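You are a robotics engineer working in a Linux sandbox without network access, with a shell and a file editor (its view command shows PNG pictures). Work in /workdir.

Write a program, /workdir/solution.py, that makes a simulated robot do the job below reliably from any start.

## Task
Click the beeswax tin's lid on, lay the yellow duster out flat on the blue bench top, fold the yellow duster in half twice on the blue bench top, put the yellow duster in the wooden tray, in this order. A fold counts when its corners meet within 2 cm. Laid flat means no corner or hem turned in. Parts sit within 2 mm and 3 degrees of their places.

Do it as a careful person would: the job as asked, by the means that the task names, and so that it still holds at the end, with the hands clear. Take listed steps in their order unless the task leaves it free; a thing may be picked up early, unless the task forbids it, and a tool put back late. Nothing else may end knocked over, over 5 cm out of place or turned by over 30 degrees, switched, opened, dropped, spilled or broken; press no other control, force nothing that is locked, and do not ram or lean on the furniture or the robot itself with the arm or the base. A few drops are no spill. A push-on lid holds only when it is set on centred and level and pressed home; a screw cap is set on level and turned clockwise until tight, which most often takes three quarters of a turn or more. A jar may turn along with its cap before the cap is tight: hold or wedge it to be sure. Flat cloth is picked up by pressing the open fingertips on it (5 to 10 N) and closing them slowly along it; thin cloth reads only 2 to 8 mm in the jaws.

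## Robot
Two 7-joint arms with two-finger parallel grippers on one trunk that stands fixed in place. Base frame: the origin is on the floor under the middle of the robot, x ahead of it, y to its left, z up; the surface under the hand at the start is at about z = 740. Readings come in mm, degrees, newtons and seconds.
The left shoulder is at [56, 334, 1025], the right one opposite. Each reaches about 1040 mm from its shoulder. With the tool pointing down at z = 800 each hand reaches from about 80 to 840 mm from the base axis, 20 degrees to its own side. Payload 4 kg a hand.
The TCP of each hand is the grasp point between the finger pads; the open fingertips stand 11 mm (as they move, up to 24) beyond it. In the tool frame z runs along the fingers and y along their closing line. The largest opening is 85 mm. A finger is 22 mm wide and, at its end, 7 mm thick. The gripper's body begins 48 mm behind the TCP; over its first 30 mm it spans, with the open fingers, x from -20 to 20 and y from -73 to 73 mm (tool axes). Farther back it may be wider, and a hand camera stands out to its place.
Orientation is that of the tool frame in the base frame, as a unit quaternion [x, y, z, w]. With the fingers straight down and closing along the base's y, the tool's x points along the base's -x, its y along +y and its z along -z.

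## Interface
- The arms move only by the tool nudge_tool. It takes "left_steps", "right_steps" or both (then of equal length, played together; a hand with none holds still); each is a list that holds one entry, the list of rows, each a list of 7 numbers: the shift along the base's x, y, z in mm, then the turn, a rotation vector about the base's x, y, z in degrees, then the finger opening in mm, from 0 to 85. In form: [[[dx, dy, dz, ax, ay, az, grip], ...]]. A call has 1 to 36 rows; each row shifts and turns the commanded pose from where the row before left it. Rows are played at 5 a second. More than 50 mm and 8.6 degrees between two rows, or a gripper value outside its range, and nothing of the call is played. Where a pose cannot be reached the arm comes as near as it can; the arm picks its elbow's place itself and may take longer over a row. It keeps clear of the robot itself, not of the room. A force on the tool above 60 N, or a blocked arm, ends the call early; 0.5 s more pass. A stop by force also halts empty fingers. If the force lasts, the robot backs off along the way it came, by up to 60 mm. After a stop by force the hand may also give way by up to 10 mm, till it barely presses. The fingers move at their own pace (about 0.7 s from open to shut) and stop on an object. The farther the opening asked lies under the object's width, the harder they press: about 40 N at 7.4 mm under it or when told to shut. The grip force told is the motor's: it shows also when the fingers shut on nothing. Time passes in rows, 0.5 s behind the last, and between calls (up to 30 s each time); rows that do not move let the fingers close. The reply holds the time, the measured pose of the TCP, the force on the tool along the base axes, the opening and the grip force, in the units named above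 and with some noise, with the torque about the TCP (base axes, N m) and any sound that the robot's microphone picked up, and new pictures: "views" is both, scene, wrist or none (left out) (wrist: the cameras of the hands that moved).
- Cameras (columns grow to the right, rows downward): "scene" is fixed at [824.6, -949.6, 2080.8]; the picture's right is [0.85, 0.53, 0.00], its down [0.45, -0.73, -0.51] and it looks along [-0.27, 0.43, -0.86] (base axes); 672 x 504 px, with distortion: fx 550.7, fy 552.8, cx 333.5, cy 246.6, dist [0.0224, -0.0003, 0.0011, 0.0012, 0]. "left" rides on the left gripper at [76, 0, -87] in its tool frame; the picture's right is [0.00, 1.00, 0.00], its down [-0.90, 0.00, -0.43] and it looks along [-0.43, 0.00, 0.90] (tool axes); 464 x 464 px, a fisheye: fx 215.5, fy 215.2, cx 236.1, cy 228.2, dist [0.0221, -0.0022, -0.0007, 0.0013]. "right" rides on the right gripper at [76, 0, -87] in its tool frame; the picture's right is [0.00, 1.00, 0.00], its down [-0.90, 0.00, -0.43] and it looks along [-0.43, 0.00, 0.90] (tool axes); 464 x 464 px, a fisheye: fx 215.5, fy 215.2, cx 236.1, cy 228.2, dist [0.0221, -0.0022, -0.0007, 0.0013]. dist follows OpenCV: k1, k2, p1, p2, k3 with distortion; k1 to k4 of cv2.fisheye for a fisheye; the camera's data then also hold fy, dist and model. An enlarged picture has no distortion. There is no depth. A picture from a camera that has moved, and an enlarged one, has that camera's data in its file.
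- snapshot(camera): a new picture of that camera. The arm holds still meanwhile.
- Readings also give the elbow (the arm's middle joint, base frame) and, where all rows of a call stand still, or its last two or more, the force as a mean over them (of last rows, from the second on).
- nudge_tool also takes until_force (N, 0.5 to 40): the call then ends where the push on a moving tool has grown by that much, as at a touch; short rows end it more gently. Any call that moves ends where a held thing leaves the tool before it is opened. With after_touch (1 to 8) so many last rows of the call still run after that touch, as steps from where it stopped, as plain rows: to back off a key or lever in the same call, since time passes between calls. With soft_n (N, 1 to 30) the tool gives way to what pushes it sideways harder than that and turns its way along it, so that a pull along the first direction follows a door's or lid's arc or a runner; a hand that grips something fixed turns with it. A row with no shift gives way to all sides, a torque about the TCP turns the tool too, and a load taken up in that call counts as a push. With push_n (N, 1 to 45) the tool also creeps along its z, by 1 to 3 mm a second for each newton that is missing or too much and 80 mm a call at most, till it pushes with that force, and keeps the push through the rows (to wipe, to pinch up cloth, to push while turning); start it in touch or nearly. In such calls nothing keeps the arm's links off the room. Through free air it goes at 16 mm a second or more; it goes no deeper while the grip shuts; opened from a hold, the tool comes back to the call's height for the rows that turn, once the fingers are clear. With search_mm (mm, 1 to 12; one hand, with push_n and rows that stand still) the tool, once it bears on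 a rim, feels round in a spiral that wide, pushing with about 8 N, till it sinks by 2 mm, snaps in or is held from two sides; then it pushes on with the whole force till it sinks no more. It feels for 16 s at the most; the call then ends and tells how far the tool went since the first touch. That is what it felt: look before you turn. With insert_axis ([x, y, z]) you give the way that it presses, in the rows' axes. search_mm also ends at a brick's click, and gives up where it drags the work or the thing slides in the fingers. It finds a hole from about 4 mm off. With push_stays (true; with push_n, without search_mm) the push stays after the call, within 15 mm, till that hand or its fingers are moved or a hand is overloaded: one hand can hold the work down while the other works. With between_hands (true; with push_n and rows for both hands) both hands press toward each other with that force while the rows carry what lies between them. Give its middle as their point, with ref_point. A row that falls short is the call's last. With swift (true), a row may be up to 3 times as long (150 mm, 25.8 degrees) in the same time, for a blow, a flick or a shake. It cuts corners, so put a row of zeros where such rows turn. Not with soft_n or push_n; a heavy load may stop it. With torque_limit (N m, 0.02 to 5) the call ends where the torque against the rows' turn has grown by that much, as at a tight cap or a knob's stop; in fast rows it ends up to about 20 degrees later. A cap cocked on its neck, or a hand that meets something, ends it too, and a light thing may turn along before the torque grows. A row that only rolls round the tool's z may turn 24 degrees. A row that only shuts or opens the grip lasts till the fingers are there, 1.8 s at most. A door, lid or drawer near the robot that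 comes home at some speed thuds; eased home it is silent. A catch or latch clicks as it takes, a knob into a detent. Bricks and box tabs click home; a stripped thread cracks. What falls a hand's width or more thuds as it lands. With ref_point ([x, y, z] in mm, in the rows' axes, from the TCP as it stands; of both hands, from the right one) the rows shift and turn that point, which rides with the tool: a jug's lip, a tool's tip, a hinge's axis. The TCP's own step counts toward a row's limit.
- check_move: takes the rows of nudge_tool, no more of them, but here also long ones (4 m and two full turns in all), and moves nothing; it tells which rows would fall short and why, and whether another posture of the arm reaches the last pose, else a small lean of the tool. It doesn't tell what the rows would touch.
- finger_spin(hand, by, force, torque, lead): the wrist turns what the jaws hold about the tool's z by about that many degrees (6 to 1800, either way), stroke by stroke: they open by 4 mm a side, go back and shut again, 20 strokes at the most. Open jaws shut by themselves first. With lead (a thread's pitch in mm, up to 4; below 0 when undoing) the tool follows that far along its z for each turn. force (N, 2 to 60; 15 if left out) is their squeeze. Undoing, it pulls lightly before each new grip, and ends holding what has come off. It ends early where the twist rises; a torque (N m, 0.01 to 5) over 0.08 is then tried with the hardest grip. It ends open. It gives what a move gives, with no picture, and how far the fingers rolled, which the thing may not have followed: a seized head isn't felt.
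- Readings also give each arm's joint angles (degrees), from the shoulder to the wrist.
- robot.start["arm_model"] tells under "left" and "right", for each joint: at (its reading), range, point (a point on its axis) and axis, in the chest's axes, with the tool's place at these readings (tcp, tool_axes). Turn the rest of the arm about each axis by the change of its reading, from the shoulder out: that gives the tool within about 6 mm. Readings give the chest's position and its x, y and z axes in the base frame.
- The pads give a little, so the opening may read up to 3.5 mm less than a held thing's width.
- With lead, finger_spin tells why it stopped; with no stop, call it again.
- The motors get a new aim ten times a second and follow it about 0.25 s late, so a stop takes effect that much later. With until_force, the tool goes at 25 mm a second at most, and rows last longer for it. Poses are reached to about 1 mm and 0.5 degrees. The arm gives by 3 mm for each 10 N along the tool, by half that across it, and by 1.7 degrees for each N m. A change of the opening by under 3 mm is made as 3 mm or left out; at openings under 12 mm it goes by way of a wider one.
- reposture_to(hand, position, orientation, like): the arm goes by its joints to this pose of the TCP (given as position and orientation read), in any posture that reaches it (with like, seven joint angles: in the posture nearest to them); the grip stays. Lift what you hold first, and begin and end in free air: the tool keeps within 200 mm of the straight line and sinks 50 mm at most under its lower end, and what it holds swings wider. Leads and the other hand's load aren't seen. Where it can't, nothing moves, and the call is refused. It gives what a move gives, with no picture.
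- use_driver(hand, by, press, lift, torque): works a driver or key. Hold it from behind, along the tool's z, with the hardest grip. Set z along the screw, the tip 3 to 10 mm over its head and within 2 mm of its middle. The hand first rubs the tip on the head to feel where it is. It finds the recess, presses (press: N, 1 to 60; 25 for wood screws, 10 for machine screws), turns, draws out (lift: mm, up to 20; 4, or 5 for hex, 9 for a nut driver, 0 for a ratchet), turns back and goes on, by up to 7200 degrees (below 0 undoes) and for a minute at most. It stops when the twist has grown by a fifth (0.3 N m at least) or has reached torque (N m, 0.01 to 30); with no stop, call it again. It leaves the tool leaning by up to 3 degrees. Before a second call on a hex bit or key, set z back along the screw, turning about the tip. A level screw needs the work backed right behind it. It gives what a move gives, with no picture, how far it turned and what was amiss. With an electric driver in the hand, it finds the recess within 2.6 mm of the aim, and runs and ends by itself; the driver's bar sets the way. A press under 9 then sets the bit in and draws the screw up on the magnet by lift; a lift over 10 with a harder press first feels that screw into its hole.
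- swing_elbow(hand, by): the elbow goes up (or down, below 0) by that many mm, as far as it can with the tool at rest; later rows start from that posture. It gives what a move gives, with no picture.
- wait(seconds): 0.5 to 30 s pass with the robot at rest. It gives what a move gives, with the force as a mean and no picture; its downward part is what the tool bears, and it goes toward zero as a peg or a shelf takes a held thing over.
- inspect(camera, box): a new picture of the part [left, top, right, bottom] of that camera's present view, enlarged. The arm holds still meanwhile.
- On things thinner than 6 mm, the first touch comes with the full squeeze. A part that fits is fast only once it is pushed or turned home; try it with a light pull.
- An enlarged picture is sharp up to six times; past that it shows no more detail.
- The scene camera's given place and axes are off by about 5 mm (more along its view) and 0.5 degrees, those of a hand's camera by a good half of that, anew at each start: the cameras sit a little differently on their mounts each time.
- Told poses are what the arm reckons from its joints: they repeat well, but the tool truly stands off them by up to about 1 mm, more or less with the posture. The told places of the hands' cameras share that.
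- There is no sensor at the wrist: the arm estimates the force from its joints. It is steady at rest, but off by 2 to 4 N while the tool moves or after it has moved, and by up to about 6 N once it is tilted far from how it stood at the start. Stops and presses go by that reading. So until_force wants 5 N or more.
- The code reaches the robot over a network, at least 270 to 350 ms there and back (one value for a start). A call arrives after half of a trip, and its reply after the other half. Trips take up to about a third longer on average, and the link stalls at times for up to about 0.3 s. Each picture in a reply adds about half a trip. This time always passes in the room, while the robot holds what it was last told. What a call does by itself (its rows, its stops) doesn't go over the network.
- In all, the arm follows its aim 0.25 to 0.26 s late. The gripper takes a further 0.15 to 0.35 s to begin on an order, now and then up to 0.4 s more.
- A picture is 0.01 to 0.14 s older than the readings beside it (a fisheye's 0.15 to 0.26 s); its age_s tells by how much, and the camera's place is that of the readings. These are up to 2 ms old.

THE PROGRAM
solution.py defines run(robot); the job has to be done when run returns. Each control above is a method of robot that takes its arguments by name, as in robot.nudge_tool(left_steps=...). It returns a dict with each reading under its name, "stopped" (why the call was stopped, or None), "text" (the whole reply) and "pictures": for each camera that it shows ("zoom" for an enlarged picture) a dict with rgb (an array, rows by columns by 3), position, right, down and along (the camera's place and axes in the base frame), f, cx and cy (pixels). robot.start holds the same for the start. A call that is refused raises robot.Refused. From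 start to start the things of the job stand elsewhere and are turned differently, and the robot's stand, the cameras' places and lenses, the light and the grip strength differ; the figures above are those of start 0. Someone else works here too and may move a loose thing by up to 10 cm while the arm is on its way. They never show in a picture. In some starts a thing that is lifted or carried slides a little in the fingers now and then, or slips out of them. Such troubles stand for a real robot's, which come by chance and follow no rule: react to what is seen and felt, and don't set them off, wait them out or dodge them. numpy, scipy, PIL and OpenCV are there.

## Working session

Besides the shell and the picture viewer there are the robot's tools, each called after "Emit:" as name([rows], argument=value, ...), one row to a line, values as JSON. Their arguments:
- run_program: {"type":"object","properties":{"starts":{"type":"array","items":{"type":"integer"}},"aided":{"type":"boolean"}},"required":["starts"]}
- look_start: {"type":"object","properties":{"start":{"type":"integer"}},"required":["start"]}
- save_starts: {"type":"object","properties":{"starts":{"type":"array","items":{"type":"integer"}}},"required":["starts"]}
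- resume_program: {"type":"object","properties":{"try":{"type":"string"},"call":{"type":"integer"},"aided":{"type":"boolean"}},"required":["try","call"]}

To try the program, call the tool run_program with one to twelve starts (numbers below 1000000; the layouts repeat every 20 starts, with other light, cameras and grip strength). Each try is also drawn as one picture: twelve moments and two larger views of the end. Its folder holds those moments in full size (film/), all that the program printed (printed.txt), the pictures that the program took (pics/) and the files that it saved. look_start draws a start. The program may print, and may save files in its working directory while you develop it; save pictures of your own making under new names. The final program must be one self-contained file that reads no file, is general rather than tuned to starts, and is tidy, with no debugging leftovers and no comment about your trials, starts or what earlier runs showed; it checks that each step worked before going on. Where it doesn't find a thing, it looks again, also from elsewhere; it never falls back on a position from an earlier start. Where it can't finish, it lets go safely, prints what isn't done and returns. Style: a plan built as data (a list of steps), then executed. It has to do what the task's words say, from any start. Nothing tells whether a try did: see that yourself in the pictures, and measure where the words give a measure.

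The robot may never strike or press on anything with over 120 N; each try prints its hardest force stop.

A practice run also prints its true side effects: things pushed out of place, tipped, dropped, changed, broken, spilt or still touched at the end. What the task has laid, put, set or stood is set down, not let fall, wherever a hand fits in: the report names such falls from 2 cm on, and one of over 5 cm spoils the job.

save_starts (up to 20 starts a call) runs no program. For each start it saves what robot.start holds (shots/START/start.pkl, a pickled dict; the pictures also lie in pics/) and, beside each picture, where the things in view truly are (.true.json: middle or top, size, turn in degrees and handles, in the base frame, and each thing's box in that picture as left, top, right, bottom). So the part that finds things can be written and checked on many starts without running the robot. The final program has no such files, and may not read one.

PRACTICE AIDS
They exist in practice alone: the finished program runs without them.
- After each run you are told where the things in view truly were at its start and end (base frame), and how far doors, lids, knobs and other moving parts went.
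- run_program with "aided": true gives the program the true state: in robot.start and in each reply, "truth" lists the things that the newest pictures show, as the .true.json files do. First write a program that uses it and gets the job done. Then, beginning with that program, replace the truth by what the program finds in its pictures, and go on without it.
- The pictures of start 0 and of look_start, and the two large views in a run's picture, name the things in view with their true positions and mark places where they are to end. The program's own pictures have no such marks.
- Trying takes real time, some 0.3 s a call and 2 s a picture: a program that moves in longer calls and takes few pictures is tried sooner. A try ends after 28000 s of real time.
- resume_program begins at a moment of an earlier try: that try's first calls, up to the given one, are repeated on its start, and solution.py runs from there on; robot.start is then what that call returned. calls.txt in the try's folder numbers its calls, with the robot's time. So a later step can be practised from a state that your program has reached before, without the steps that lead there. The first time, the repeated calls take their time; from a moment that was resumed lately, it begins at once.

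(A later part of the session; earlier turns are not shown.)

```bash
cd /workdir/dev; cat plan.py
```

```text
# ---------------------------------------------------------------- planning the duster's moves

class Bite(namedtuple("Bite", "point way opening lead", defaults=[50.0, 0.5])):
    """A pinch whose jaws shut along `way` and meet at `point`. With a lead of 0 both fingers sweep alike;
    with 0.5 the hand goes along, so that the inner finger rests and only the outer one sweeps."""

    def middle(self):
        return self.point - self.way * self.opening * self.lead

    def span(self, beyond=0.0, count=6):
        return self.middle() + np.outer(np.linspace(-1, 1, count), self.way * (self.opening / 2 + beyond))


class Carry:
    """One or two bites and the way that they go. On the way they turn by `turn`;
    two hands end side by side, `width` apart, with the jaws shutting along x."""

    def __init__(self, bites, turn, width=None):
        self.bites, self.turn = bites, turn
        self.origin = np.mean([bite.point for bite in bites.values()], axis=0)
        self.offsets = {hand: bite.point - self.origin for hand, bite in bites.items()}
        self.width = width or sum(map(norm, self.offsets.values()))
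        self.turns = {hand: turn + ((90 - azimuth(bite.way) - turn) % 180 - 90) * (len(bites) > 1)
                      for hand, bite in bites.items()}
        self.poses = side_by_side({hand: level_poses(hand, above(bite.middle(), 4 - 0.0014 * bite.opening ** 2),
                                                     yaw_for(hand, bite.middle(), bite.way, self.turns[hand]))
                                   for hand, bite in bites.items()})
        self.route = []     # the hands' poses, one dict after the other
        self.hung = None    # the place and height to which they first rise
        self.goal = None    # where the duster's middle will be
        self.ahead = None   # the direction of the last drag

    def poses_at(self, middle, height, share=1.0, lean=(0.0, 0.0)):
        """The hands' poses round a point, with a share of the turn made."""
        poses = {}
        for hand, offset in self.offsets.items():
            reach, way = norm(offset) + (self.width / 2 - norm(offset)) * share, heading(azimuth(offset) + self.turn * share)
            aside = -splay(reach) * way * (len(self.bites) > 1)
            tip = above(middle + way * reach, height + 0.19 * norm(aside))
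            yaw = self.poses[hand].yaw + self.turns[hand] * share
            poses[hand] = free_pose(hand, tip, np.clip(yaw, outward(hand, tip) - 140, outward(hand, tip) + 140), aside + lean)
        return poses

    def go(self, *point, **options):
        self.route.append(self.poses_at(*point, **options))

    def rise(self, start, heights):
        """Lift the cloth off the bench, and only then take it aside and turn it."""
        for height, share in zip(heights, (0.0, 0.1, 0.55, 1.0)):
            self.go(self.origin + (start - self.origin) * share, height, share)
        self.hung = start, heights[-1]

    def comb(self, bench, y, hanging):
        """Dip the hanging cloth behind the bench's front edge and pull it up over it,
        which strokes its lower corners out straight."""
        for back, height in ((-32, hanging + 40), (-32, max(hanging - 100, 55)), (22, max(hanging - 110, 48))):
            self.go(np.array([bench.front + back, y]), height, lean=(-18.0, 0.0))

    def land(self, end, ahead, trailing, floor=0.0):
        """End the drag with the wrists ahead of the fingertips, so that the pinched ridge will tip over forward."""
        self.ahead, self.goal = ahead, end - ahead * trailing
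        self.go(end - ahead * 20, 32 + floor, lean=ahead * -18.0)
        self.go(end, LANDING + floor, lean=ahead * -22.0)
        return self


def lay_places(bench, travel, length, width, lead, farthest=740.0):
    """End points for a drag along `travel`, each with the cost of the strip of bench that it covers."""
    ends = np.mgrid[270:800:10, -420:421:10].reshape(2, -1).T.astype(float)
    back, side = (a.ravel() for a in np.meshgrid(np.linspace(-lead, length - lead, 13), np.linspace(-0.5, 0.5, 9)))
    way = heading(travel)
    spots = ends[:, None] - np.outer(back, way) + np.outer(side * width, across(way))
    x, y = spots[..., 0], abs(spots[..., 1] + 20)
    room = bench.room(spots)
    cramped = np.maximum(45 - room, 0) ** 2 + 4000 * (room < 6) + 2 * np.maximum(28 - bench.inside(spots), 0) ** 2
    remote = 0.01 * np.maximum(y - 170, 0) ** 2 + 0.1 * np.maximum(np.maximum(x - farthest, 350 - x), 0) ** 2
    return ends, (cramped + remote).mean(axis=1) + 0.25 * cramped.max(axis=1)


def lane(bench):
    """The y of the clearest strip for the open duster, from the bench's front edge back."""
    ys = np.arange(-260.0, 161.0, 5.0)
    strip = np.mgrid[10:431:20, -DUSTER / 2:DUSTER / 2 + 1:15].reshape(2, -1).T + [bench.front, 0]
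    cramped = np.maximum(60 - bench.room(strip + np.outer(ys, [0, 1])[:, None]), 0) ** 2
    return ys[np.argmin(cramped.mean(axis=1) + cramped.max(axis=1) + 0.01 * (ys + 40) ** 2)]


# -------- spreading

def hem_pairs(duster, bench):
    """Pairs of bites on one hem, each with how promising it is and the length of hem between them."""
    for hem in duster.hems():
        along = np.r_[0, np.cumsum(norm(np.diff(hem.points, axis=0)))]
        choices = []
        for index in range(4, len(along) - 4):
            way = across(unit(hem.points[index + 4] - hem.points[index - 4]))
            bite = Bite(hem.points[index] + way * 57, way)
            if min(along[index], along[-1] - along[index]) > 19 and bench.clearance(bite.span(4)).min() > 15:
                at_corner = np.dot(hem.cornered, [along[index] < 40, along[-1] - along[index] < 40])
                choices.append((along[index], 70 * at_corner - duster.doubt(bite), bite))
        pairs = [(b[0] - a[0] + a[1] + b[1], a, b) for a, b in itertools.combinations(choices, 2)
                 if min(b[0] - a[0], norm(a[2].point - b[2].point)) > NARROWEST and a[2].way @ b[2].way > 0.4]
        if pairs:
            promise, first, second = max(pairs, key=lambda pair: pair[0])
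            hidden = max(DUSTER - 6 - along[-1], 0) if all(hem.cornered) and along[-1] > 285 else 0
            yield promise, (first[2], second[2]), second[0] - first[0] + hidden - 3


def tip_bites(duster, bench, used, opening):
    """For each place that may be a corner, the bites that would take it, each with its worth and the best first."""
    for point, inward, chance in duster.tips():
        size = opening if duster.view.read(duster.depth, point) < 12 else SHALLOW
        worth = 100 * chance - 70 * sum(norm(point - place) < 70 for place in used)
        bites = []
        for swing in (0, 40, -40, 80, -80):
            way = heading(azimuth(inward) + swing)
            bite = Bite(point + inward * (27 + abs(swing) / 8) + way * size / 2, way, size)
            if bench.clearance(bite.span(4)).min() > 15:
                bites.append((worth - 0.3 * duster.doubt(bite) - 0.4 * abs(swing), bite))
        if bites:
            yield sorted(bites, key=lambda entry: -entry[0])


def tip_pairs(duster, tips):
    """Pairs of bites at two such places. Those with the duster's middle between them tend to be opposite corners."""
    for (first, a), (second, b) in itertools.combinations([bites[0] for bites in tips], 2):
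        width = norm(a.point - b.point)
        if NARROWEST < width < WIDEST + 40:
            opposite = max(80 - norm((a.point + b.point) / 2 - duster.centre), 0) * (width / 260) ** 2
            yield 50 + first + second + 0.25 * min(width, 220) - opposite, (a, b), width


def hang_carries(bench, y, bites, width):
    """Ways for both hands to hang the duster up between them."""
    start = np.array([bench.front + 100 if width < WHOLE_HEM else min(bench.front + 465, 880), y])
    height = 350 + max(WIDEST - width, 0) * 0.35
    for left, right in sorted((bites, bites[::-1]), key=lambda pair: pair[1].point[1] - pair[0].point[1]):
        carry = Carry({"left": left, "right": right}, wrap(90 - azimuth(left.point - right.point)), width)
        if abs(carry.turn) < 110 and carry.poses:
            carry.rise(start, (60, 230, height, height))
            yield carry


def lay_back(carry, bench, y):
    """Draw the hanging duster in over the front edge, which leaves its lower hem in full view."""
    end = np.array([min(bench.front + 420, 760), y])
    carry.comb(bench, y, 290)
    carry.go(end - [60, 0], 65)
    carry.land(end, heading(0), 110)


def lay_forward(carry, bench, y):
    """Draw the hanging duster down towards the robot until the held hem is past the front edge,
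    where it can hang out its creases."""
    end = np.array([bench.front - 15, y])
    for back, height, lean in ((min(480, 880 - end[0]), 335, 0), (285, 260, 0), (60, 60, -18), (0, LANDING, -18)):
        carry.go(end + [back, 0], height, lean=(lean, 0.0))
    carry.ahead, carry.goal = heading(180), end + [130, 0]


def draw_in(duster, bench):
    """Both hands press on the far corners and slide the overhanging duster back onto the bench."""
    inner = duster.view.points[duster.depth > 30]
    shift = np.array([bench.front + DUSTER + 30 - np.percentile(duster.outline[:, 0], 90), 0.0])
    carry = Carry({hand: Bite(inner[np.argmax(inner @ [1, side])] + shift + [0, 2 * side], heading(90), 30.0, 0.0)
                   for hand, side in SIDE.items()}, 0.0)
    if carry.poses:
        carry.route, carry.goal = [carry.poses], np.array([bench.front + 30 + DUSTER / 2, duster.centre[1]])
        carry.poses = {hand: pose.shifted(-np.r_[shift + [0, 2 * SIDE[hand]], 0]) for hand, pose in carry.poses.items()}
        yield carry


def single_carries(bench, bite, flip):
    """Ways for one hand to hang the duster up by one point and draw it out long on the bench."""
    for hand in sorted(HANDS, key=lambda hand: -SIDE[hand] * bite.point[1]):
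        options = []
        for travel in range(0, 360, 15):
            ends, costs = lay_places(bench, travel, 470, 220, 75)
            starts = ends - heading(travel) * 480
            far = norm(starts - SHOULDER[hand][:2])
            fits = ((far > 340) & (far < 850) & (norm(ends - SHOULDER[hand][:2]) < 740) & (SIDE[hand] * starts[:, 1] > -220)
                    & (starts[:, 0] > max(bench.front, 300)) & (starts[:, 0] < bench.front + BENCH_DEPTH - 20))
            turn = wrap(travel + 180 * (not flip) - azimuth(bite.way))
            costs = costs + 120 * heading(travel)[0] ** 2 + 2 * max(abs(turn) - 110, 0) + 1e4 * ~fits
            options.append((costs.min(), heading(travel), turn, ends[np.argmin(costs)]))
        _, way, turn, end = min(options, key=lambda option: option[0])
        carry = Carry({hand: bite}, turn)
        if carry.poses:
            carry.rise(end - way * 480, (80, 300, 450, 480))
            carry.go(end - way * 50, 60)
            yield carry.land(end, way, 170)


# -------- folding

def fold_line(duster, ends):
    """The direction from one of two opposite edges to the other, and the ends of the line midway between them."""
    way = unit(ends[0].inward - ends[1].inward)
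    return way, duster.chord((ends[0].middle + ends[1].middle) / 2, across(way))


def first_folds(duster, bench):
    """Both hands pinch the middle line near its ends, hang both halves from it and draw them down one on the other."""
    edges, y = duster.edges(), lane(bench)
    for ends in sorted((edges[0::2], edges[1::2]), key=lambda ends: -abs(ends[0].inward[0])):
        way, (first, last) = fold_line(duster, ends)
        bites = [Bite(point, way, FOLD_OPENING[0], 0.0) for point in (first + across(way) * 24, last - across(way) * 24)]
        for left, right in sorted((bites, bites[::-1]), key=lambda pair: pair[1].point[1] - pair[0].point[1]):
            carry = Carry({"left": left, "right": right}, wrap(90 - azimuth(left.point - right.point)))
            if abs(carry.turn) < 125 and carry.poses:
                hanging = DUSTER / 2 + 9 - left.opening / 2
                carry.rise(np.array([bench.front + 80, y]), (100, hanging + 40, hanging + 45, hanging + 45))
                carry.comb(bench, y, hanging)
                yield carry.land(np.array([bench.front + 230 - left.opening / 2, y]), heading(0), 50)


def second_folds(duster, tray):
    """The right hand pinches the very middle and draws both halves down with the new fold facing the tray."""
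    edges, ahead = duster.edges(), heading(np.clip(tray.yaw, -8, 8) - 90)
    way, line = fold_line(duster, min(edges[0::2], edges[1::2], key=lambda ends: ends[0].length + ends[1].length))
    end = tray.centre - ahead * (TRAY / 2 + 110)
    for turn in sorted((wrap(azimuth(ahead * sign) - azimuth(way)) for sign in (1, -1)), key=abs):
        carry = Carry({"right": Bite(line.mean(axis=0), way, 78.0, 0.0)}, turn)
        if carry.poses:
            carry.rise(end - ahead * 235, (60, 110, 150, 155))
            for back, height in ((160, 112), (70, 60)):
                carry.go(end - ahead * back, height)
            yield carry.land(end, ahead, 45)


def tray_carries(duster, tray):
    """The right hand ploughs up the last fold and slides the duster in low over the tray's rim."""
    way = heading(tray.yaw - 90)
    fold = min(duster.edges(), key=lambda edge: edge.inward @ way)
    first, last = duster.chord(fold.middle, fold.inward)
    bite = Bite(first + fold.inward * 74, fold.inward, 80.0)
    carry = Carry({"right": bite}, wrap(azimuth(way) - azimuth(-fold.inward)))
    if carry.poses:
        carry.go(bite.point + way * 20, 36, 0.0)
        for along in (-45, 35):
            carry.go(tray.centre + way * (along - TRAY / 2), TRAY_RIM + 15)
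        beyond = norm(last - first) / 2 - 66
        yield carry.land(tray.centre + way * beyond, way, beyond, TRAY_FLOOR)
```

```bash
cd /workdir/dev; cat job.py
```

```text
# ---------------------------------------------------------------- the robot at its bench

class Station(Arms):
    """The arms with their cameras, and what these have seen of the bench."""

    def __init__(self, robot):
        super().__init__(robot)
        self.bench = None
        self.camera_error = {}

    def corrected(self, hand, picture):
        error = self.pose(hand).rotation().apply(self.camera_error.get(hand, np.zeros(3)))
        return dict(picture, position=picture["position"] - error)

    def snapshot(self, hand):
        return self.corrected(hand, self.call("snapshot", camera=hand)["pictures"][hand])

    def enlarge(self, hand, picture, points):
        pixels = project(picture, points)
        middle, half = (pixels.max(axis=0) + pixels.min(axis=0)) / 2, np.ptp(pixels, axis=0).max() / 2 + 2
        box = np.clip([*(middle - half), *(middle + half)], 0, len(picture["rgb"]) - 1)
        return self.corrected(hand, self.call("inspect", camera=hand, box=[int(edge) for edge in box])["pictures"]["zoom"])

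    def view_from(self, hand, pose):
        """A picture from a pose, with the other hand out of the way."""
        self.move({hand: [pose], other(hand): [parked(other(hand))]}, 300, 16)
        return self.snapshot(hand)

    def reposture(self, hand, pose):
        self.call("reposture_to", hand=hand, position=pose.tcp().tolist(), orientation=pose.rotation().as_quat().tolist(), like=POSTURE)

    def unwind(self):
        """Bring back an arm whose joints have crept towards their ends."""
        for hand in HANDS:
            first, _, third = self.state[hand + "_joint angles"][:3]
            if abs(first) > 100 or abs(third) > 65:
                self.move({hand: [parked(hand)] for hand in HANDS}, 300, 16)
                self.reposture(hand, parked(hand))

    def overview(self, hand, place):
        self.opening[hand] = 85.0
        self.unwind()
        picture = self.view_from(hand, look_pose(hand, place, 300.0))
        self.bench.update(picture)
        return picture

    def survey(self, _):
        """Bring both arms to a posture with room for the wrists, and map the bench."""
        for hand, y in (("left", 380.0), ("right", -300.0)):
            self.reposture(hand, Pose(np.array([350.0, y, 1010.0]), 0.0, np.zeros(2)))
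        self.bench = Bench([self.snapshot(hand) for hand in HANDS])
        self.overview("right", self.bench.spot(280, 0))

    def calibrate(self, hand, place, height, locate):
        """Find how a camera sits on its mount: its error turns with the hand, while a thing stays put."""
        if hand in self.camera_error:
            return
        axes, places = [], []
        for turn in (85, 0, -85):
            places.append(locate(self.view_from(hand, look_pose(hand, place, height, [turn]))))
            axes.append(np.c_[np.eye(2), self.pose(hand).rotation().as_matrix()[:2, :2]])
        solution = np.linalg.lstsq(np.vstack(axes), np.ravel(places), rcond=None)[0]
        if abs(np.vstack(axes) @ solution - np.ravel(places)).max() > 1.5:
            raise Setback("something moved while the camera was being checked")
        self.camera_error[hand] = np.r_[solution[2:], 0.0]

    def make_safe(self):
        """Set down whatever is held, on the bench, and lift the open hands."""
        holding = [hand for hand in HANDS if self.opening[hand] < self.gap(hand) - 1.5]
        if holding and max(self.height(hand) for hand in holding) > 20:
            now = {hand: self.pose(hand) for hand in holding}
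            middle = np.mean([pose.tip[:2] for pose in now.values()], axis=0)
            spots = middle + np.mgrid[-400:401:20, -400:401:20].reshape(2, -1).T
            spot = min(spots, key=lambda spot: norm(spot - middle) + 20 * sum(
                max(70 - self.bench.clearance(pose.tip[:2] + spot - middle), 0) for pose in now.values()))
            now = {hand: pose.shifted(np.r_[spot - middle, max(BENCH + 45 - pose.tip[2], 0)]) for hand, pose in now.items()}
            self.play(self.rows({hand: [pose] for hand, pose in now.items()}, 120.0, 8.0))
            self.lower({hand: free_pose(hand, above(pose.tip, 0), pose.yaw) for hand, pose in now.items()})
        for hand in holding:
            self.stay([hand], 1, min(self.gap(hand) + 25, 85.0))
        low = [hand for hand in HANDS if self.height(hand) < 120]
        if low:
            self.lift(low, 110)


class Tin:
    """The beeswax tin and its lid; the left hand's work."""

    HAND = "left"

    def __init__(self, station):
        self.station = station
        self.shut = False

    def look(self):
        """The places of the tin and the lid, unless the tin is shut."""
        station, found = self.station, {}
        for back, aside in ((140, 330), (200, 160), (140, 470), (330, 330), (200, -100)):
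            if self.shut or len(found) == 2:
                return found
            spot = station.bench.spot(back, aside)
            for disc in find_discs(station.overview(self.HAND, spot), station.bench, spot, (LID + TIN) / 2, 420.0):
                found.setdefault("lid" if disc.lettered else "tin", disc.place)
        return found

    def middle(self, picture, near, height):
        box = [above(near + heading(angle) * 38, height) for angle in range(0, 360, 45)]
        return disc_middle(self.station.enlarge(self.HAND, picture, np.array(box)), near, height)

    def pick_out(self, picture, near, height, lettered):
        for disc in find_discs(picture, self.station.bench, near, height, 160.0):
            if disc.lettered == lettered:
                return disc.place
        raise Setback("the tin or its lid is not where it was seen")

    def sight(self, place, height, lettered):
        """The exact middle of the lid or the tin, seen from close above, and the picture."""
        for _ in range(4):
            picture = self.station.view_from(self.HAND, look_pose(self.HAND, place, height + 15))
            place, aimed = self.pick_out(picture, place, height, lettered), place
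            if norm(place - aimed) < 5:
                return self.middle(picture, place, height), picture
        raise Setback("the tin or its lid does not stay put")

    def upright(self, place, height):
        return Pose(above(place, height), self.station.pose(self.HAND).yaw, np.zeros(2))

    def seat(self, picture):
        """Where the lid seems to sit in the jaws, in the hand's own axes."""
        pose = self.station.pose(self.HAND)
        offset = self.middle(picture, pose.tip[:2], pose.tip[2] - BENCH + LID + 1) - pose.tip[:2]
        return pose.rotation().inv().apply(np.r_[offset, 0.0])

    def take_lid(self, place, top):
        station, hand = self.station, self.HAND
        station.opening[hand] = 78.0
        station.move({hand: [self.upright(place, top + 15)]})
        station.lower({hand: self.upright(place, top - LID - 1)})
        if station.height(hand) > top - LID + 1:
            raise Setback("the fingers met something on their way to the lid")
        station.stay([hand], 2, 50.0)
        if not 55 < station.gap(hand) < 64:
            raise Setback("the jaws missed the lid")

    def set_lid(self, place):
        station, hand = self.station, self.HAND
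        station.sounds = ""
        station.move({hand: [self.upright(place, TIN + 14)]})
        station.move({hand: [self.upright(place, TIN + 7)]}, 60)
        station.lower({hand: self.upright(place, TIN - 14)}, 6.0)
        station.stay([hand], 8, push_n=20)
        station.stay([hand], 1, 74.0)
        station.lift([hand], 35)

    def press_home(self, place):
        """Press the lid's middle with the shut fingertips; returns how high its top then is."""
        station, hand = self.station, self.HAND
        station.opening[hand] = 0.0
        station.move({hand: [self.upright(station.pose(hand).tip, 52), self.upright(place, 52)]}, 60)
        station.lower({hand: self.upright(place, SHUT_TIN - 5)}, 6.0)
        station.stay([hand], 10, push_n=36)
        top = station.height(hand)
        station.lift([hand], 35)
        station.opening[hand] = 85.0
        return top

    def close(self, found):
        station, hand = self.station, self.HAND
        if "lid" not in found:
            raise Setback("the lid is nowhere to be seen")
        if "tin" in found:
            station.calibrate(hand, found["lid"], 120.0, lambda picture: self.middle(
                picture, self.pick_out(picture, found["lid"], LID, True), LID))
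            self.take_lid(self.sight(found["lid"], LID, True)[0], LID)
            seat = self.seat(station.snapshot(hand))
            station.lift([hand], 40)
            tin, picture = self.sight(found["tin"], TIN, False)
            if norm(self.seat(picture) - seat) > 4 or station.gap(hand) < 55:
                raise Setback("the lid slid in the jaws")
            self.set_lid(tin)
            found["lid"] = tin
        lid = self.sight(found["lid"], SHUT_TIN + 4, True)[0]
        top = self.press_home(lid)
        if -2 < top - SHUT_TIN < (1.8 if "snap" in station.sounds else 0.9):
            self.shut, station.bench.tin = True, lid
        elif top > SHUT_TIN:
            self.take_lid(self.sight(lid, top, True)[0], top)
            station.lift([hand], 15)
            raise Setback("the lid did not go home")


class Laundry:
    """The duster, from its heap to the tray."""

    def __init__(self, station):
        self.station = station
        self.place = None       # where the duster was last seen or laid
        self.seen = None        # how it looked, as long as it has not been touched since
        self.picture = None     # the whole picture that showed it
        self.tray = None
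        self.used = []          # places where it has just been held
        self.shares = []        # how open it was before each move towards flat
        self.laid_forward = False
        self.chance = np.random.default_rng(0)

    # -------- looking

    def search(self):
        bench = self.station.bench
        spots = [bench.spot(back, aside) for back, aside in ((150, 0), (330, 0), (200, -330), (200, 330))]
        for spot in spots if self.place is None else [self.place] + spots:
            hand = "left" if spot[1] > -240 else "right"
            picture = self.station.overview(hand, spot)
            with contextlib.suppress(Setback):
                return hand, spot, picture, Duster(TopView([picture], spot - 450, spot + 450, 2.0), bench)
        raise Setback("the duster is nowhere to be seen")

    def look(self):
        """The duster as it lies now, seen from straight above."""
        station = self.station
        if self.seen is not None:
            return self.seen
        for _ in range(3):
            hand, spot, picture, rough = self.search()
            self.place = (rough.outline.min(axis=0) + rough.outline.max(axis=0)) / 2
            if norm(self.place - spot) < 80:
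                break
        count = 1 if np.ptp(rough.outline, axis=0).max() < 260 else 4
        spots = rough.view.points[rough.view.grown(rough.mask, 16)]
        sector = (np.degrees(np.arctan2(*(spots - self.place).T[::-1])) - station.pose(hand).yaw) % 360 * count // 360
        pictures = [station.enlarge(hand, picture, np.c_[part, np.full(len(part), BENCH)])
                    for part in (spots[sector == index] for index in range(count)) if len(part) > 50]
        self.picture = picture
        self.seen = Duster(TopView([picture] + pictures, spots.min(axis=0) - 35, spots.max(axis=0) + 35), station.bench)
        return self.seen

    def has_moved(self, duster, hand):
        """Whether a hand that hovers over the duster sees it lie otherwise than it was seen."""
        before = duster.view
        now = TopView([self.station.snapshot(hand)], before.low, before.points[-1, -1] + before.step / 2, before.step)
        near = now.seen & (norm(now.points - now.eye[:2]) < 170)
        gone = now.blue & before.grown(duster.mask, -12)
        come = now.yellow & before.blue & ~before.grown(duster.mask, 30)
        return (near & (gone | come)).sum() * now.step ** 2 > 500

    def find_tray(self):
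        station = self.station
        spots = [station.bench.spot(back, aside) for back, aside in ((150, -390), (250, -300), (150, -480))]
        for spot in spots if self.tray is None else [self.tray.centre] + spots:
            tray = find_tray(station.overview("right", spot), spot)
            if tray.match > 0.55:
                self.tray = tray
                return tray
        raise Setback("the tray is nowhere to be seen")

    def is_put_away(self, duster):
        tray = find_tray(self.picture, duster.centre)
        return tray.match > 0.45 and duster.lies_in(tray) and duster.folded_twice()

    # -------- handling

    def first_possible(self, carries):
        self.seen = None
        for carry in itertools.islice(carries, 14):
            route = [{hand: pose.shifted(UP * 90) for hand, pose in carry.poses.items()}, carry.poses, *carry.route]
            if self.station.can_move({hand: [poses.get(hand, parked(hand)) for poses in route] for hand in HANDS}):
                return carry
        raise Setback("the hands cannot get at the duster")

    def press_on(self, carry, duster):
        """Bring the open fingertips down on the duster, making sure that it still lies as it was seen."""
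        station, poses = self.station, carry.poses
        station.opening.update({hand: bite.opening for hand, bite in carry.bites.items()})
        paths = {hand: [poses[hand].shifted(UP * by) if hand in poses else parked(hand) for by in (90, 36)] for hand in HANDS}
        station.move(paths, [300, 200], 16)
        if duster.area > 0.6 * DUSTER ** 2 or duster.is_packet():
            if any(self.has_moved(duster, hand) for hand in poses):
                raise Setback("the duster has been moved")
        station.lower(poses, 10.0)
        station.stay(poses, 5, push_n=PRESS)
        if max(station.height(hand) for hand in poses) > 22:
            raise Setback("something hard lies under the fingers")

    def pinch(self, carry, duster, thickest=26.0):
        """Press the open fingertips on the cloth and close them along it."""
        station, bites = self.station, carry.bites
        self.press_on(carry, duster)
        station.opening.update(dict.fromkeys(bites, 0.0))
        station.play({hand: [[*(bite.way * bite.opening * bite.lead * share), 0.1 * sway, 0, 0, 0, 0]
                             for share, sway in ((0.35, 1), (0.35, -1), (0.2, 1), (0.08, -1), (0.02, 1), (0, -1))]
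                      for hand, bite in bites.items()}, push_n=PRESS)
        if max(station.gap(hand) for hand in bites) > 20:
            station.stay(bites, 4, push_n=PRESS)
        for rise in (3.0, 0.0):
            weak = [hand for hand in bites if station.squeeze(hand) < 10]
            if weak:
                station.opening.update({hand: max(station.gap(hand) + 0.5, 4.0) for hand in weak})
                station.stay(weak)
                station.opening.update(dict.fromkeys(weak, 0.0))
                station.play({hand: [[0, 0, by, 0, 0, 0, 0] for by in (rise, 0, 0, 0)] for hand in weak})
        if not all(1.0 < station.gap(hand) < thickest for hand in bites):
            station.opening.update({hand: station.gap(hand) + 25 for hand in bites})
            station.stay(bites)
            raise Setback("the pinch did not take the cloth well")

    def follow(self, route):
        """Carry cloth along a route. If a hand loses its hold, the rest is set down without leaving the bench."""
        station, lead = self.station, next(iter(route[0]))
        for _ in range(5):
            if min(station.gap(hand) for hand in route[0]) < 1.0:
                route = [poses for poses in route[:-1] if poses[lead].tip[0] > station.bench.front + 40] + route[-1:]
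            corners = [station.pose(lead).tip] + [poses[lead].tip for poses in route]
            reply = station.play(station.rows({hand: [poses[hand] for poses in route] for hand in route[0]}, 180.0, 12.0))
            if "left the tool" not in (reply["stopped"] or ""):
                break
            here = station.pose(lead).tip
            route = route[np.argmin([norm(here - a) + norm(here - b) - norm(a - b) for a, b in zip(corners, corners[1:])]):]
        if reply["stopped"]:
            raise Setback(reply["stopped"])

    def stretch(self, carry):
        """Draw the hands apart until the cloth between them is taut; returns whether it became so."""
        station = self.station
        carry.width = WIDEST
        station.play(station.rows({hand: [pose] for hand, pose in carry.poses_at(*carry.hung).items()}, 12.0, 8.0), until_force=6.0)
        width = norm(station.pose("left").tip - station.pose("right").tip)
        carry.width = max(width - 10, NARROWEST)
        return width < WIDEST - 4

    def set_down(self, carry, reach=34.0):
        """Follow the route, then open the fingers and draw them off forward, so that the ridge between them lies down."""
        station = self.station
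        self.place, self.used = carry.goal, [pose.tip[:2] for pose in carry.route[-1].values()]
        self.follow(carry.route)
        station.opening.update({hand: station.gap(hand) + 20 for hand in carry.bites})
        station.stay(carry.bites)
        station.move({hand: [station.pose(hand).shifted(np.r_[carry.ahead * reach, 10])] for hand in carry.bites}, 80)
        station.lift(carry.bites)

    # -------- the steps

    def spreading_carries(self, duster, y):
        """Carries that open the duster further, the most promising first. The longer it has not opened, the more they vary."""
        bench, share = self.station.bench, duster.area / DUSTER ** 2
        self.shares.append(share)
        gains = np.diff(np.maximum.accumulate(self.shares), prepend=0) > 0.03
        stale = len(gains) - 1 - np.flatnonzero(gains)[-1]
        tips = list(tip_bites(duster, bench, self.used, SHALLOW if duster.is_packet() != stale % 2 else 44.0))
        pairs = [*hem_pairs(duster, bench), *tip_pairs(duster, tips if share > 0.33 else [])]
        pairs = [(promise + 12 * min(stale, 4) * self.chance.normal(), *pair) for promise, *pair in pairs]
        for promise, bites, width in sorted(pairs, key=lambda pair: -pair[0])[:7]:
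            if promise > 110 + 15 * (stale % 4) * (share < 0.75):
                yield from hang_carries(bench, y, bites, width)
        flip = share > 0.4 and duster.inner_hem.sum() < 250
        singles = sorted(itertools.chain(*tips), key=lambda entry: -entry[0] - 0.4 * norm(entry[1].point - duster.centre))
        middle = duster.view.points[ndimage.maximum_position(duster.depth)]
        for bite in [bite for _, bite in singles[:4]] + [Bite(middle, heading(90), 44.0, 0.0)]:
            yield from single_carries(bench, bite, flip)

    def slide_in(self, duster):
        station = self.station
        carry = self.first_possible(draw_in(duster, station.bench))
        self.press_on(carry, duster)
        self.place = carry.goal
        paths = {hand: [station.pose(hand).shifted(pose.tip - carry.poses[hand].tip)] for hand, pose in carry.route[0].items()}
        station.play(station.rows(paths, 60.0, 8.0), push_n=5)
        station.lift(carry.bites)

    def spread(self, duster):
        """One move towards a flat duster."""
        bench, y = self.station.bench, lane(self.station.bench)
        laid_forward, self.laid_forward = self.laid_forward, False
        if laid_forward and duster.overhangs(bench):
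            return self.slide_in(duster)
        carry = self.first_possible(self.spreading_carries(duster, y))
        self.used += [bite.point for bite in carry.bites.values()]
        self.pinch(carry, duster)
        if len(carry.bites) == 2:
            self.follow(carry.route)
            taut = self.stretch(carry) if carry.width < WIDEST - 25 else carry.width < WIDEST + 8
            self.laid_forward = taut and carry.width > WHOLE_HEM
            carry.route = [carry.poses_at(*carry.hung)]
            (lay_forward if self.laid_forward else lay_back)(carry, bench, y)
        self.set_down(carry)

    def fold_once(self, duster):
        self.shares.clear()
        carry = self.first_possible(first_folds(duster, self.station.bench))
        self.pinch(carry, duster, 8.0)
        self.set_down(carry)

    def fold_again(self, duster):
        self.shares.clear()
        carry = self.first_possible(second_folds(duster, self.tray or self.find_tray()))
        self.pinch(carry, duster, 18.0)
        self.set_down(carry)

    def put_away(self, duster):
        carry = self.first_possible(tray_carries(duster, self.find_tray()))
        self.pinch(carry, duster)
        self.set_down(carry, 50.0)


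# ---------------------------------------------------------------- the plan

Step = namedtuple("Step", "goal look done ready act tries")


def make_plan(station):
    """Each step looks; if it is done the next follows, if it cannot begin the one before is taken up again."""
    tin, laundry = Tin(station), Laundry(station)

    def always(_):
        return True

    return [
        Step("find the bench", lambda: station.bench, bool, always, station.survey, 3),
        Step("click the tin's lid on", tin.look, lambda _: tin.shut, always, tin.close, 8),
        Step("lay the duster out flat", laundry.look, Duster.lies_flat, always, laundry.spread, 30),
        Step("fold the duster in half", laundry.look, Duster.folded_once, Duster.lies_flat, laundry.fold_once, 8),
        Step("fold the duster in half again", laundry.look, Duster.folded_twice, Duster.folded_once, laundry.fold_again, 8),
        Step("put the duster in the tray", laundry.look, laundry.is_put_away, Duster.folded_twice, laundry.put_away, 6),
    ]


def run(robot):
    station = Station(robot)
    plan = make_plan(station)
    tries = [0] * len(plan)
    index = 0
    while index < len(plan):
        step = plan[index]
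        try:
            sight = step.look()
            if step.done(sight):
                index += 1
            elif not step.ready(sight):
                index -= 1
            elif tries[index] >= step.tries:
                break
            else:
                step.act(sight)
                tries[index] += 1
        except (Setback, robot.Refused) as trouble:
            print(f"{step.goal}: {trouble}")
            tries[index] += 1
            with contextlib.suppress(Setback, robot.Refused):
                station.make_safe()
            if tries[index] > step.tries:
                break
    with contextlib.suppress(Setback, robot.Refused):
        station.move({hand: [parked(hand)] for hand in HANDS})
    print("Not done: " + "; ".join(step.goal for step in plan[index:]) if plan[index:] else "Done.")
```

```bash
cd /workdir/dev; cat see.py
```

```text
class TopView:
    """Pictures redrawn, each over the one before, as a map of a level plane with columns along x and rows along y."""

    def __init__(self, pictures, low, high, step=1.0, height=0.0):
        self.low, self.step = np.asarray(low, float), step
        self.eye = np.asarray(pictures[0]["position"])
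        self.points = np.dstack(np.meshgrid(*(np.arange(a, b, step) for a, b in zip(low, high))))
        plane = np.dstack([self.points, np.full(self.points.shape[:2], BENCH + height)])
        self.rgb = np.zeros(plane.shape, np.uint8)
        self.seen = np.zeros(plane.shape[:2], bool)
        for picture in pictures:
            pixels = project(picture, plane).astype(np.float32)
            seen = np.all((pixels > 1) & (pixels < np.subtract(picture["rgb"].shape[1::-1], 2)), axis=-1)
            if picture.get("model") == "fisheye":
                from_middle = pixels - [picture["cx"], picture["cy"]]
                seen &= (norm(from_middle) < 215) & (from_middle[..., 1] < 24)
            rgb = cv2.remap(cv2.GaussianBlur(picture["rgb"], (0, 0), 0.5), pixels, None, cv2.INTER_LINEAR)
            shared = seen & self.seen
            gain = self.rgb[shared].sum(axis=0) / (rgb[shared].sum(axis=0) + 1.0) if shared.any() else 1.0
            self.rgb[seen] = np.clip(rgb[seen] * gain, 0, 255)
            self.seen |= seen
        hue, saturation, value = cv2.split(cv2.cvtColor(self.rgb, cv2.COLOR_RGB2HSV))
        self.blue = (hue > 82) & (hue < 118) & (saturation > 35) & (value > 25)
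        self.yellow = (hue > 13) & (hue < 38) & (saturation > 125) & (value > 40)
        red, green, blue = cv2.split(self.rgb.astype(np.float32))
        self.warmth = (red - blue) / (red + blue + 10) * (green > blue - 3)

    def place(self, pixels):
        return self.low + self.step * np.asarray(pixels, float)

    def read(self, layer, points):
        pixels = np.round((points - self.low) / self.step).astype(int)
        pixels = np.clip(pixels, 0, [layer.shape[1] - 1, layer.shape[0] - 1])
        return layer[pixels[..., 1], pixels[..., 0]]

    def depth(self, mask):
        """How far each place lies inside a mask."""
        return np.minimum(cv2.distanceTransform(mask.astype(np.uint8), cv2.DIST_L2, 5), 1e4) * self.step

    def grown(self, mask, by):
        return self.depth(~mask) <= by if by > 0 else self.depth(mask) > -by

    def behind_tin(self, place):
        """The part of the bench that the shut tin hides."""
        top = place + (place - self.eye[:2]) * SHUT_TIN / (self.eye[2] - BENCH - SHUT_TIN)
        return (norm(self.points - place) < 31) | (norm(self.points - top) < 36)

    def cloth(self, bench):
        """The duster's mask (the largest yellow patch on the bench, with its hem) and how much of the hem's red shows."""
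        possible = bench.inside(self.points) > -25
        if bench.tin is not None:
            possible &= ~self.behind_tin(bench.tin)
        solid = self.grown(self.grown(self.yellow & possible, -3), 3)
        body = largest(self.grown(solid, 7)) & solid
        around = self.grown(body, 22) & ~self.grown(body, 9) & self.seen
        if not body.any() or not around.any():
            return body, body
        if self.blue[around].mean() > 0.25:
            around &= self.blue
        yellow, ground = np.median(self.rgb[body], axis=0), np.median(self.rgb[around], axis=0)
        shares = self.rgb @ np.linalg.pinv([yellow, ground, yellow * HEM_TINT])
        shares /= np.maximum(shares.sum(axis=-1, keepdims=True), 0.2)
        coloured = (shares[..., 1] < 0.5) & (shares[..., 0] + shares[..., 2] > 0.3)
        mask = filled(largest(self.grown(body, 11) & coloured & possible))
        return mask, mask * shares[..., 2]


def largest(mask):
    count, labels, stats, _ = cv2.connectedComponentsWithStats(mask.astype(np.uint8))
    return labels == 1 + np.argmax(stats[1:, cv2.CC_STAT_AREA]) if count > 1 else mask


def contours(mask):
    found, _ = cv2.findContours(mask.astype(np.uint8), cv2.RETR_EXTERNAL, cv2.CHAIN_APPROX_NONE)
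    return [contour[:, 0] for contour in found]


def filled(mask):
    return cv2.fillPoly(np.zeros(mask.shape, np.uint8), contours(mask), 1) > 0 if mask.any() else mask


Disc = namedtuple("Disc", "place lettered")


def find_discs(picture, bench, around, height, reach=320.0):
    """The round, warm-coloured tops in view, the nearest first: the tin's plain wax and the lid's lettered label."""
    view = TopView([picture], around - reach, around + reach, 1.5, height)
    warm = filled((view.warmth > 0.1) & (bench.inside(view.points) > -25))
    depth = view.depth(warm)
    peaks, count = ndimage.label((depth == ndimage.maximum_filter(depth, 27)) & (depth > 18) & (depth < 34))
    value = view.rgb.max(axis=-1)
    print_shade = cv2.morphologyEx(value, cv2.MORPH_BLACKHAT, np.ones((9, 9), np.uint8)) / (value + 1.0)
    circle = heading(np.arange(0, 360, 10)).T
    discs = []
    for label in range(1, count + 1):
        place = view.points[peaks == label].mean(axis=0)
        ring = place + circle * (depth[peaks == label].max() + 11)
        if view.read(view.seen & ~warm, ring).mean() > 0.72 and all(norm(place - disc.place) > 30 for disc in discs):
            discs.append(Disc(place, bool(np.percentile(print_shade[norm(view.points - place) < 16], 90) > 0.13)))
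    return sorted(discs, key=lambda disc: norm(disc.place - around))


def disc_middle(picture, near, height):
    """The exact middle of a warm-coloured top, from a circle fitted to its edge."""
    view = TopView([picture], near - 42, near + 42, 0.25, height)
    level = np.median(view.warmth[norm(view.points - near) < 15])
    top = filled(largest(view.grown(view.grown(view.warmth > max(level / 2, 0.05), -2), 2)))
    if top.sum() * view.step ** 2 < 1000:
        raise Setback("the tin or its lid is not where it was seen")
    edge = view.place(contours(top)[0]) - near
    fits = np.ones(len(edge), bool)
    for _ in range(6):
        solution = np.linalg.lstsq(np.c_[2 * edge[fits], np.ones(fits.sum())], norm(edge[fits]) ** 2, rcond=None)[0]
        miss = abs(norm(edge - solution[:2]) - np.sqrt(solution[2] + solution[:2] @ solution[:2]))
        fits = miss <= max(np.percentile(miss, 70), 0.3)
    return near + solution[:2]


Tray = namedtuple("Tray", "centre yaw match")


def find_tray(picture, around):
    """The square that best has wood just inside its edge and blue bench just outside."""
    view = TopView([picture], around - 300, around + 300, 3.0, TRAY_RIM)
    contrast = (view.seen & (view.warmth > 0.03)).astype(np.float32) - (view.seen & view.blue)
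    offsets = np.dstack(np.meshgrid(*[np.arange(-62, 63) * view.step] * 2))
    trays = []
    for yaw in range(-44, 46, 2):
        beyond = np.maximum(abs(offsets @ heading(yaw)), abs(offsets @ heading(yaw + 90))) - TRAY / 2
        rim = -np.sign(beyond) * (abs(beyond) < 12)
        match = cv2.filter2D(contrast, -1, rim / abs(rim).sum(), borderType=cv2.BORDER_CONSTANT)
        _, best, _, pixel = cv2.minMaxLoc(match)
        trays.append(Tray(view.place(pixel), yaw, best))
    return max(trays, key=lambda tray: tray.match)


Edge = namedtuple("Edge", "middle inward length hemmed")
Hem = namedtuple("Hem", "points cornered")  # the points run with the cloth on their left; is each end a corner?


class Duster:
    """The duster as one view from above shows it. Its outline runs anticlockwise."""

    SPACING = 4.0

    def __init__(self, view, bench):
        self.view = view
        self.mask, tint = view.cloth(bench)
        self.red = tint > 0.3
        self.area = self.mask.sum() * view.step ** 2
        if self.area < 8000:
            raise Setback("the duster is not in view")
        self.centre = view.points[self.mask].mean(axis=0)
        self.depth = view.depth(self.mask)
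        contour = ndimage.gaussian_filter1d(view.place(contours(self.mask)[0][::-1]), 1.5, axis=0, mode="wrap")
        travel = np.r_[0, np.cumsum(norm(np.diff(contour, axis=0)))]
        self.outline = contour[np.searchsorted(travel, np.arange(0, travel[-1], self.SPACING))]
        self.hemmed = ndimage.median_filter(view.read(view.grown(self.red, 4.5), self.outline), 5, mode="wrap")
        self.inner_hem = self.red & view.grown(self.mask, -11)
        self.redness = cv2.GaussianBlur(np.clip(4 * tint - 0.5, 0, 1), (0, 0), 1.5 / view.step)

    def angles(self, reach):
        """The inner angle at each point of the outline, and the direction that halves it."""
        ahead, behind = (np.roll(self.outline, shift, axis=0) - self.outline for shift in (-reach, reach))
        ahead, behind = (np.degrees(np.arctan2(way[:, 1], way[:, 0])) for way in (ahead, behind))
        inner = (behind - ahead) % 360
        return inner, ahead + inner / 2

    def rays(self, points, azimuths, length):
        """How red it is at steps along rays from points."""
        steps = heading(azimuths).T[:, None] * np.linspace(3, length, 8)[:, None]
        return self.view.read(self.redness, points[..., None, None, :] + steps)

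    def hem_corners(self):
        """Where two hems meet square: the place and the hems' azimuths, with the cloth between them anticlockwise."""
        points = self.view.points[self.redness > 0.4]
        reds = np.sort(self.rays(points, np.arange(0, 360, 10), 26), axis=-1)
        arms = reds[..., :3].mean(axis=-1) - 0.8 * np.roll(reds[..., 1:7].mean(axis=-1), 18, axis=1)
        scores = np.stack([np.minimum(arms, np.roll(arms, -gap, axis=1)) for gap in range(7, 12)], axis=-1)
        found = []
        while scores.size and scores.max() > 0.3:
            index, first, gap = np.unravel_index(scores.argmax(), scores.shape)
            point, legs = points[index], np.array([first, first + 7 + gap]) * 10.0
            scores[norm(points - point) < 20] = 0
            outer, inner = sorted(self.view.read(self.depth, point + heading(legs).T * 24))
            doubles_back = self.view.read(self.depth, point) < 8 and outer < 7 and inner > 14
            if self.view.read(self.mask, point + heading(legs.mean()) * 20) and not doubles_back:
                found.append((point, legs))
        return found

    def trace(self, point, way):
        """Follow a hem for as long as it runs on without a bend."""
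        points, ways = [point], [way]
        turns = np.arange(-21, 22, 7)
        while len(points) < 90:
            scores = self.rays(points[-1], ways[-1] + turns, 12).mean(axis=-1) - 0.002 * abs(turns)
            way = ways[-1] + turns[np.argmax(scores)]
            if scores.max() < 0.25 or abs(way - np.median(ways[-16:])) > 36 or abs(way - np.median(ways[:10])) > 55:
                break
            points.append(points[-1] + self.SPACING * heading(way))
            ways.append(way)
        return points

    def hems(self):
        """The lengths of hem of which it is plain on which side their cloth lies."""
        runs = []
        for point, (first, second) in self.hem_corners:
            runs += [self.trace(point, first), self.trace(point, second)[::-1]]
        angles, inward = self.angles(5)
        for index in np.flatnonzero(self.hemmed & (abs(angles - 180) < 15))[::3]:
            point = self.outline[index] + heading(inward[index]) * 2
            if all(norm(run - point).min() > 8 for run in runs):
                runs.append(self.trace(point, inward[index] + 90)[:0:-1] + self.trace(point, inward[index] - 90))
        hems = []
        for run in sorted(map(np.array, runs), key=len, reverse=True):
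            if len(run) > 20 and all(norm(hem.points - run[len(run) // 2]).min() > 6 for hem in hems):
                near = [[point for point, _ in self.hem_corners if norm(point - end) < 14] for end in run[[0, -1]]]
                run[[0, -1]] = [points[0] if points else end for points, end in zip(near, run[[0, -1]])]
                hems.append(Hem(run, [bool(points) for points in near]))
        return hems

    def seams(self):
        """Where one layer ends on another, as a line of hem or of shadow shows."""
        green = cv2.GaussianBlur(self.view.rgb[..., 1].astype(np.float32), (0, 0), 1.0)
        dark = cv2.morphologyEx(green, cv2.MORPH_BLACKHAT, np.ones((13, 13), np.uint8))
        return (self.red | (dark > 0.16 * (green + dark + 1))) & self.view.grown(self.mask, -7)

    def doubt(self, bite):
        """How much speaks against a bite taking just one layer: seams between the fingers, or a fold close by."""
        patch = bite.span(3, 24)[:, None] + np.outer(np.linspace(-11, 11, 7), across(bite.way))
        crossed = self.view.read(self.seams, patch[3:]).any(axis=0).mean()
        folds = self.outline[~self.hemmed]
        from_fold = norm(bite.span()[:, None] - folds).min(initial=99.0)
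        return 90 * crossed + 300 * (1 - self.view.read(self.mask, patch[4:]).mean()) + 1.6 * max(45 - from_fold, 0)

    def tips(self):
        """Places that may be corners: each with its way inward and the chance that it is one."""
        angles, halfway = self.angles(9)
        tips = [(point, heading(legs.mean()), 1.0 if self.view.read(self.depth, point) < 12 else 0.55)
                for point, legs in self.hem_corners]
        for index in np.flatnonzero((angles == ndimage.minimum_filter1d(angles, 13, mode="wrap")) & (angles < 150)):
            hems = sum(self.hemmed.take(index + side * np.arange(2, 11), mode="wrap").mean() > 0.7 for side in (1, -1))
            chance = np.interp(angles[index], *[([0, 150], [0, 0]), ([65, 85], [0.6, 0.2]), ([110, 150], [0.85, 0.2])][hems])
            if all(norm(point - self.outline[index]) > 16 for point, _ in self.hem_corners):
                tips.append((self.outline[index], heading(halfway[index]), chance))
        return tips

    def corners(self):
        """The four corners of the rectangle that the outline comes nearest to, anticlockwise."""
        box = cv2.boxPoints(cv2.minAreaRect(self.outline.astype(np.float32)))
        box = box[np.argsort([azimuth(corner - self.centre) for corner in box])]
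        return np.array([self.outline[np.argmax(self.outline @ unit(unit(corner - box[i - 1]) + unit(corner - box[i - 3])))]
                         for i, corner in enumerate(box)])

    def edges(self):
        """The sides between those corners, each as the line that its middle part follows."""
        corners = self.corners()
        edges = []
        for first, second in zip(corners, np.roll(corners, -1, axis=0)):
            middle, along, length = (first + second) / 2, unit(second - first), norm(second - first)
            ahead, inward = (self.outline - middle) @ along, (self.outline - middle) @ across(along)
            on_edge = (abs(inward) < 25) & (abs(ahead) < 0.4 * length)
            slope, offset = np.polyfit(ahead[on_edge], inward[on_edge], 1) if on_edge.sum() > 5 else (0.0, 0.0)
            edges.append(Edge(middle + across(along) * offset, unit(across(along) - along * slope), length,
                              self.hemmed[on_edge].sum() / max(on_edge.sum(), 1)))
        return edges

    def chord(self, point, way):
        """Where a line through a point enters the duster and where it leaves."""
        line = point + np.outer(np.arange(-380.0, 380.0), way)
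        return line[np.flatnonzero(self.view.read(self.mask, line))[[0, -1]]]

    def flaps(self, least=10.0):
        """Hem that lies turned in on top: for each piece, its innermost point and the edge next to that."""
        depth = self.depth * self.red
        labels, count = ndimage.label(depth > least)
        found = []
        for label in range(1, count + 1):
            if (labels == label).sum() * self.view.step ** 2 > 15:
                tip = self.view.points[ndimage.maximum_position(depth, labels, label)]
                found.append((tip, self.outline[np.argmin(norm(self.outline - tip))]))
        return sorted(found, key=lambda flap: -norm(flap[0] - flap[1]))

    def is_rectangle(self, length, width, short_by, long_by):
        corners = self.corners()
        sides = np.sort(norm(corners - np.roll(corners, 1, axis=0))) - [width, width, length, length]
        diagonals = norm(corners[:2] - corners[2:]) - np.hypot(length, width)
        return (-short_by < sides.min() and sides.max() < long_by and diagonals.min() > -1.3 * short_by
                and self.area > (length - short_by / 2) * (width - short_by / 2))

    def overhangs(self, bench):
        """Whether it lies open with one hem hanging over the bench's front edge."""
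        ys = self.outline[self.outline[:, 0] < bench.front + 10, 1]
        return self.area > 0.55 * DUSTER ** 2 and len(ys) > 0 and np.ptp(ys) > 220

    def is_packet(self):
        return 0.85 * np.prod(cv2.minAreaRect(self.outline.astype(np.float32))[1]) < self.area < 0.6 * DUSTER ** 2

    def lies_in(self, tray):
        return max(abs((self.outline - tray.centre) @ heading(tray.yaw + turn)).max() for turn in (0, 90)) < TRAY / 2 - 3

    def lies_flat(self):
        return self.is_rectangle(DUSTER, DUSTER, 10, 25) and self.hemmed.mean() > 0.96 and not self.flaps(11)

    def folded_once(self):
        return self.is_rectangle(DUSTER, DUSTER / 2, 25, 22) and not self.flaps(16)

    def folded_twice(self):
        return self.is_rectangle(DUSTER / 2, DUSTER / 2, 24, 24) and not self.flaps(28)


class Bench:
    """A map of where the bench top is bare, kept up from the pictures of the hand cameras."""

    LOW, HIGH, STEP = (150.0, -800.0), (1110.0, 800.0), 4.0

    def __init__(self, pictures):
        views = [TopView([picture], self.LOW, self.HIGH, self.STEP) for picture in pictures]
        top = largest(np.any([view.blue & view.seen for view in views], axis=0))
        if top.sum() * self.STEP ** 2 < 100000:
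            raise Setback("the bench top is not in view")
        x, y = views[0].points[..., 0], views[0].points[..., 1]
        self.front = float(np.percentile(x[0, top.argmax(axis=1)][top.sum(axis=1) > 20], 45))
        self.ends = np.percentile(y[top & (x < self.front + 300)], [0.2, 99.8])
        self.tin = None
        self.bare = abs(y - self.ends.mean()) < 290
        for picture in pictures:
            self.update(picture)

    def spot(self, back, aside):
        """The place that lies so far back from the middle of the front edge, and so far to the left."""
        return np.array([self.front + back, self.ends.mean() + aside])

    def inside(self, points):
        """How far points lie inside the bench top's edges."""
        x, y = points[..., 0], points[..., 1]
        return np.min([x - self.front, self.front + BENCH_DEPTH - x, y - self.ends[0], self.ends[1] - y], axis=0)

    def update(self, picture):
        if self.tin is not None:
            discs = find_discs(picture, self, self.tin, SHUT_TIN, 170.0)
            self.tin = next((disc.place for disc in discs if disc.lettered), self.tin)
        view = self.view = TopView([picture], self.LOW, self.HIGH, self.STEP)
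        cloth = view.cloth(self)[0]
        fresh = view.seen & ~view.grown(cloth, 8) if cloth.sum() * self.STEP ** 2 > 8000 else view.seen
        self.bare[fresh] = view.grown(view.grown(view.blue, 8), -8)[fresh]
        self.bare |= view.seen & ~fresh & ~view.grown(view.grown(~self.bare, -45), 70)
        free = self.bare | (self.inside(view.points) < 12)
        if self.tin is not None:
            free &= norm(view.points - self.tin) > 32
        self.distances = view.depth(free)

    def room(self, points):
        """How far points lie from the other things on the bench."""
        return self.view.read(self.distances, points)

    def clearance(self, points):
        """How far points lie from those things and from the edges."""
        return np.minimum(self.room(points), self.inside(points))
```

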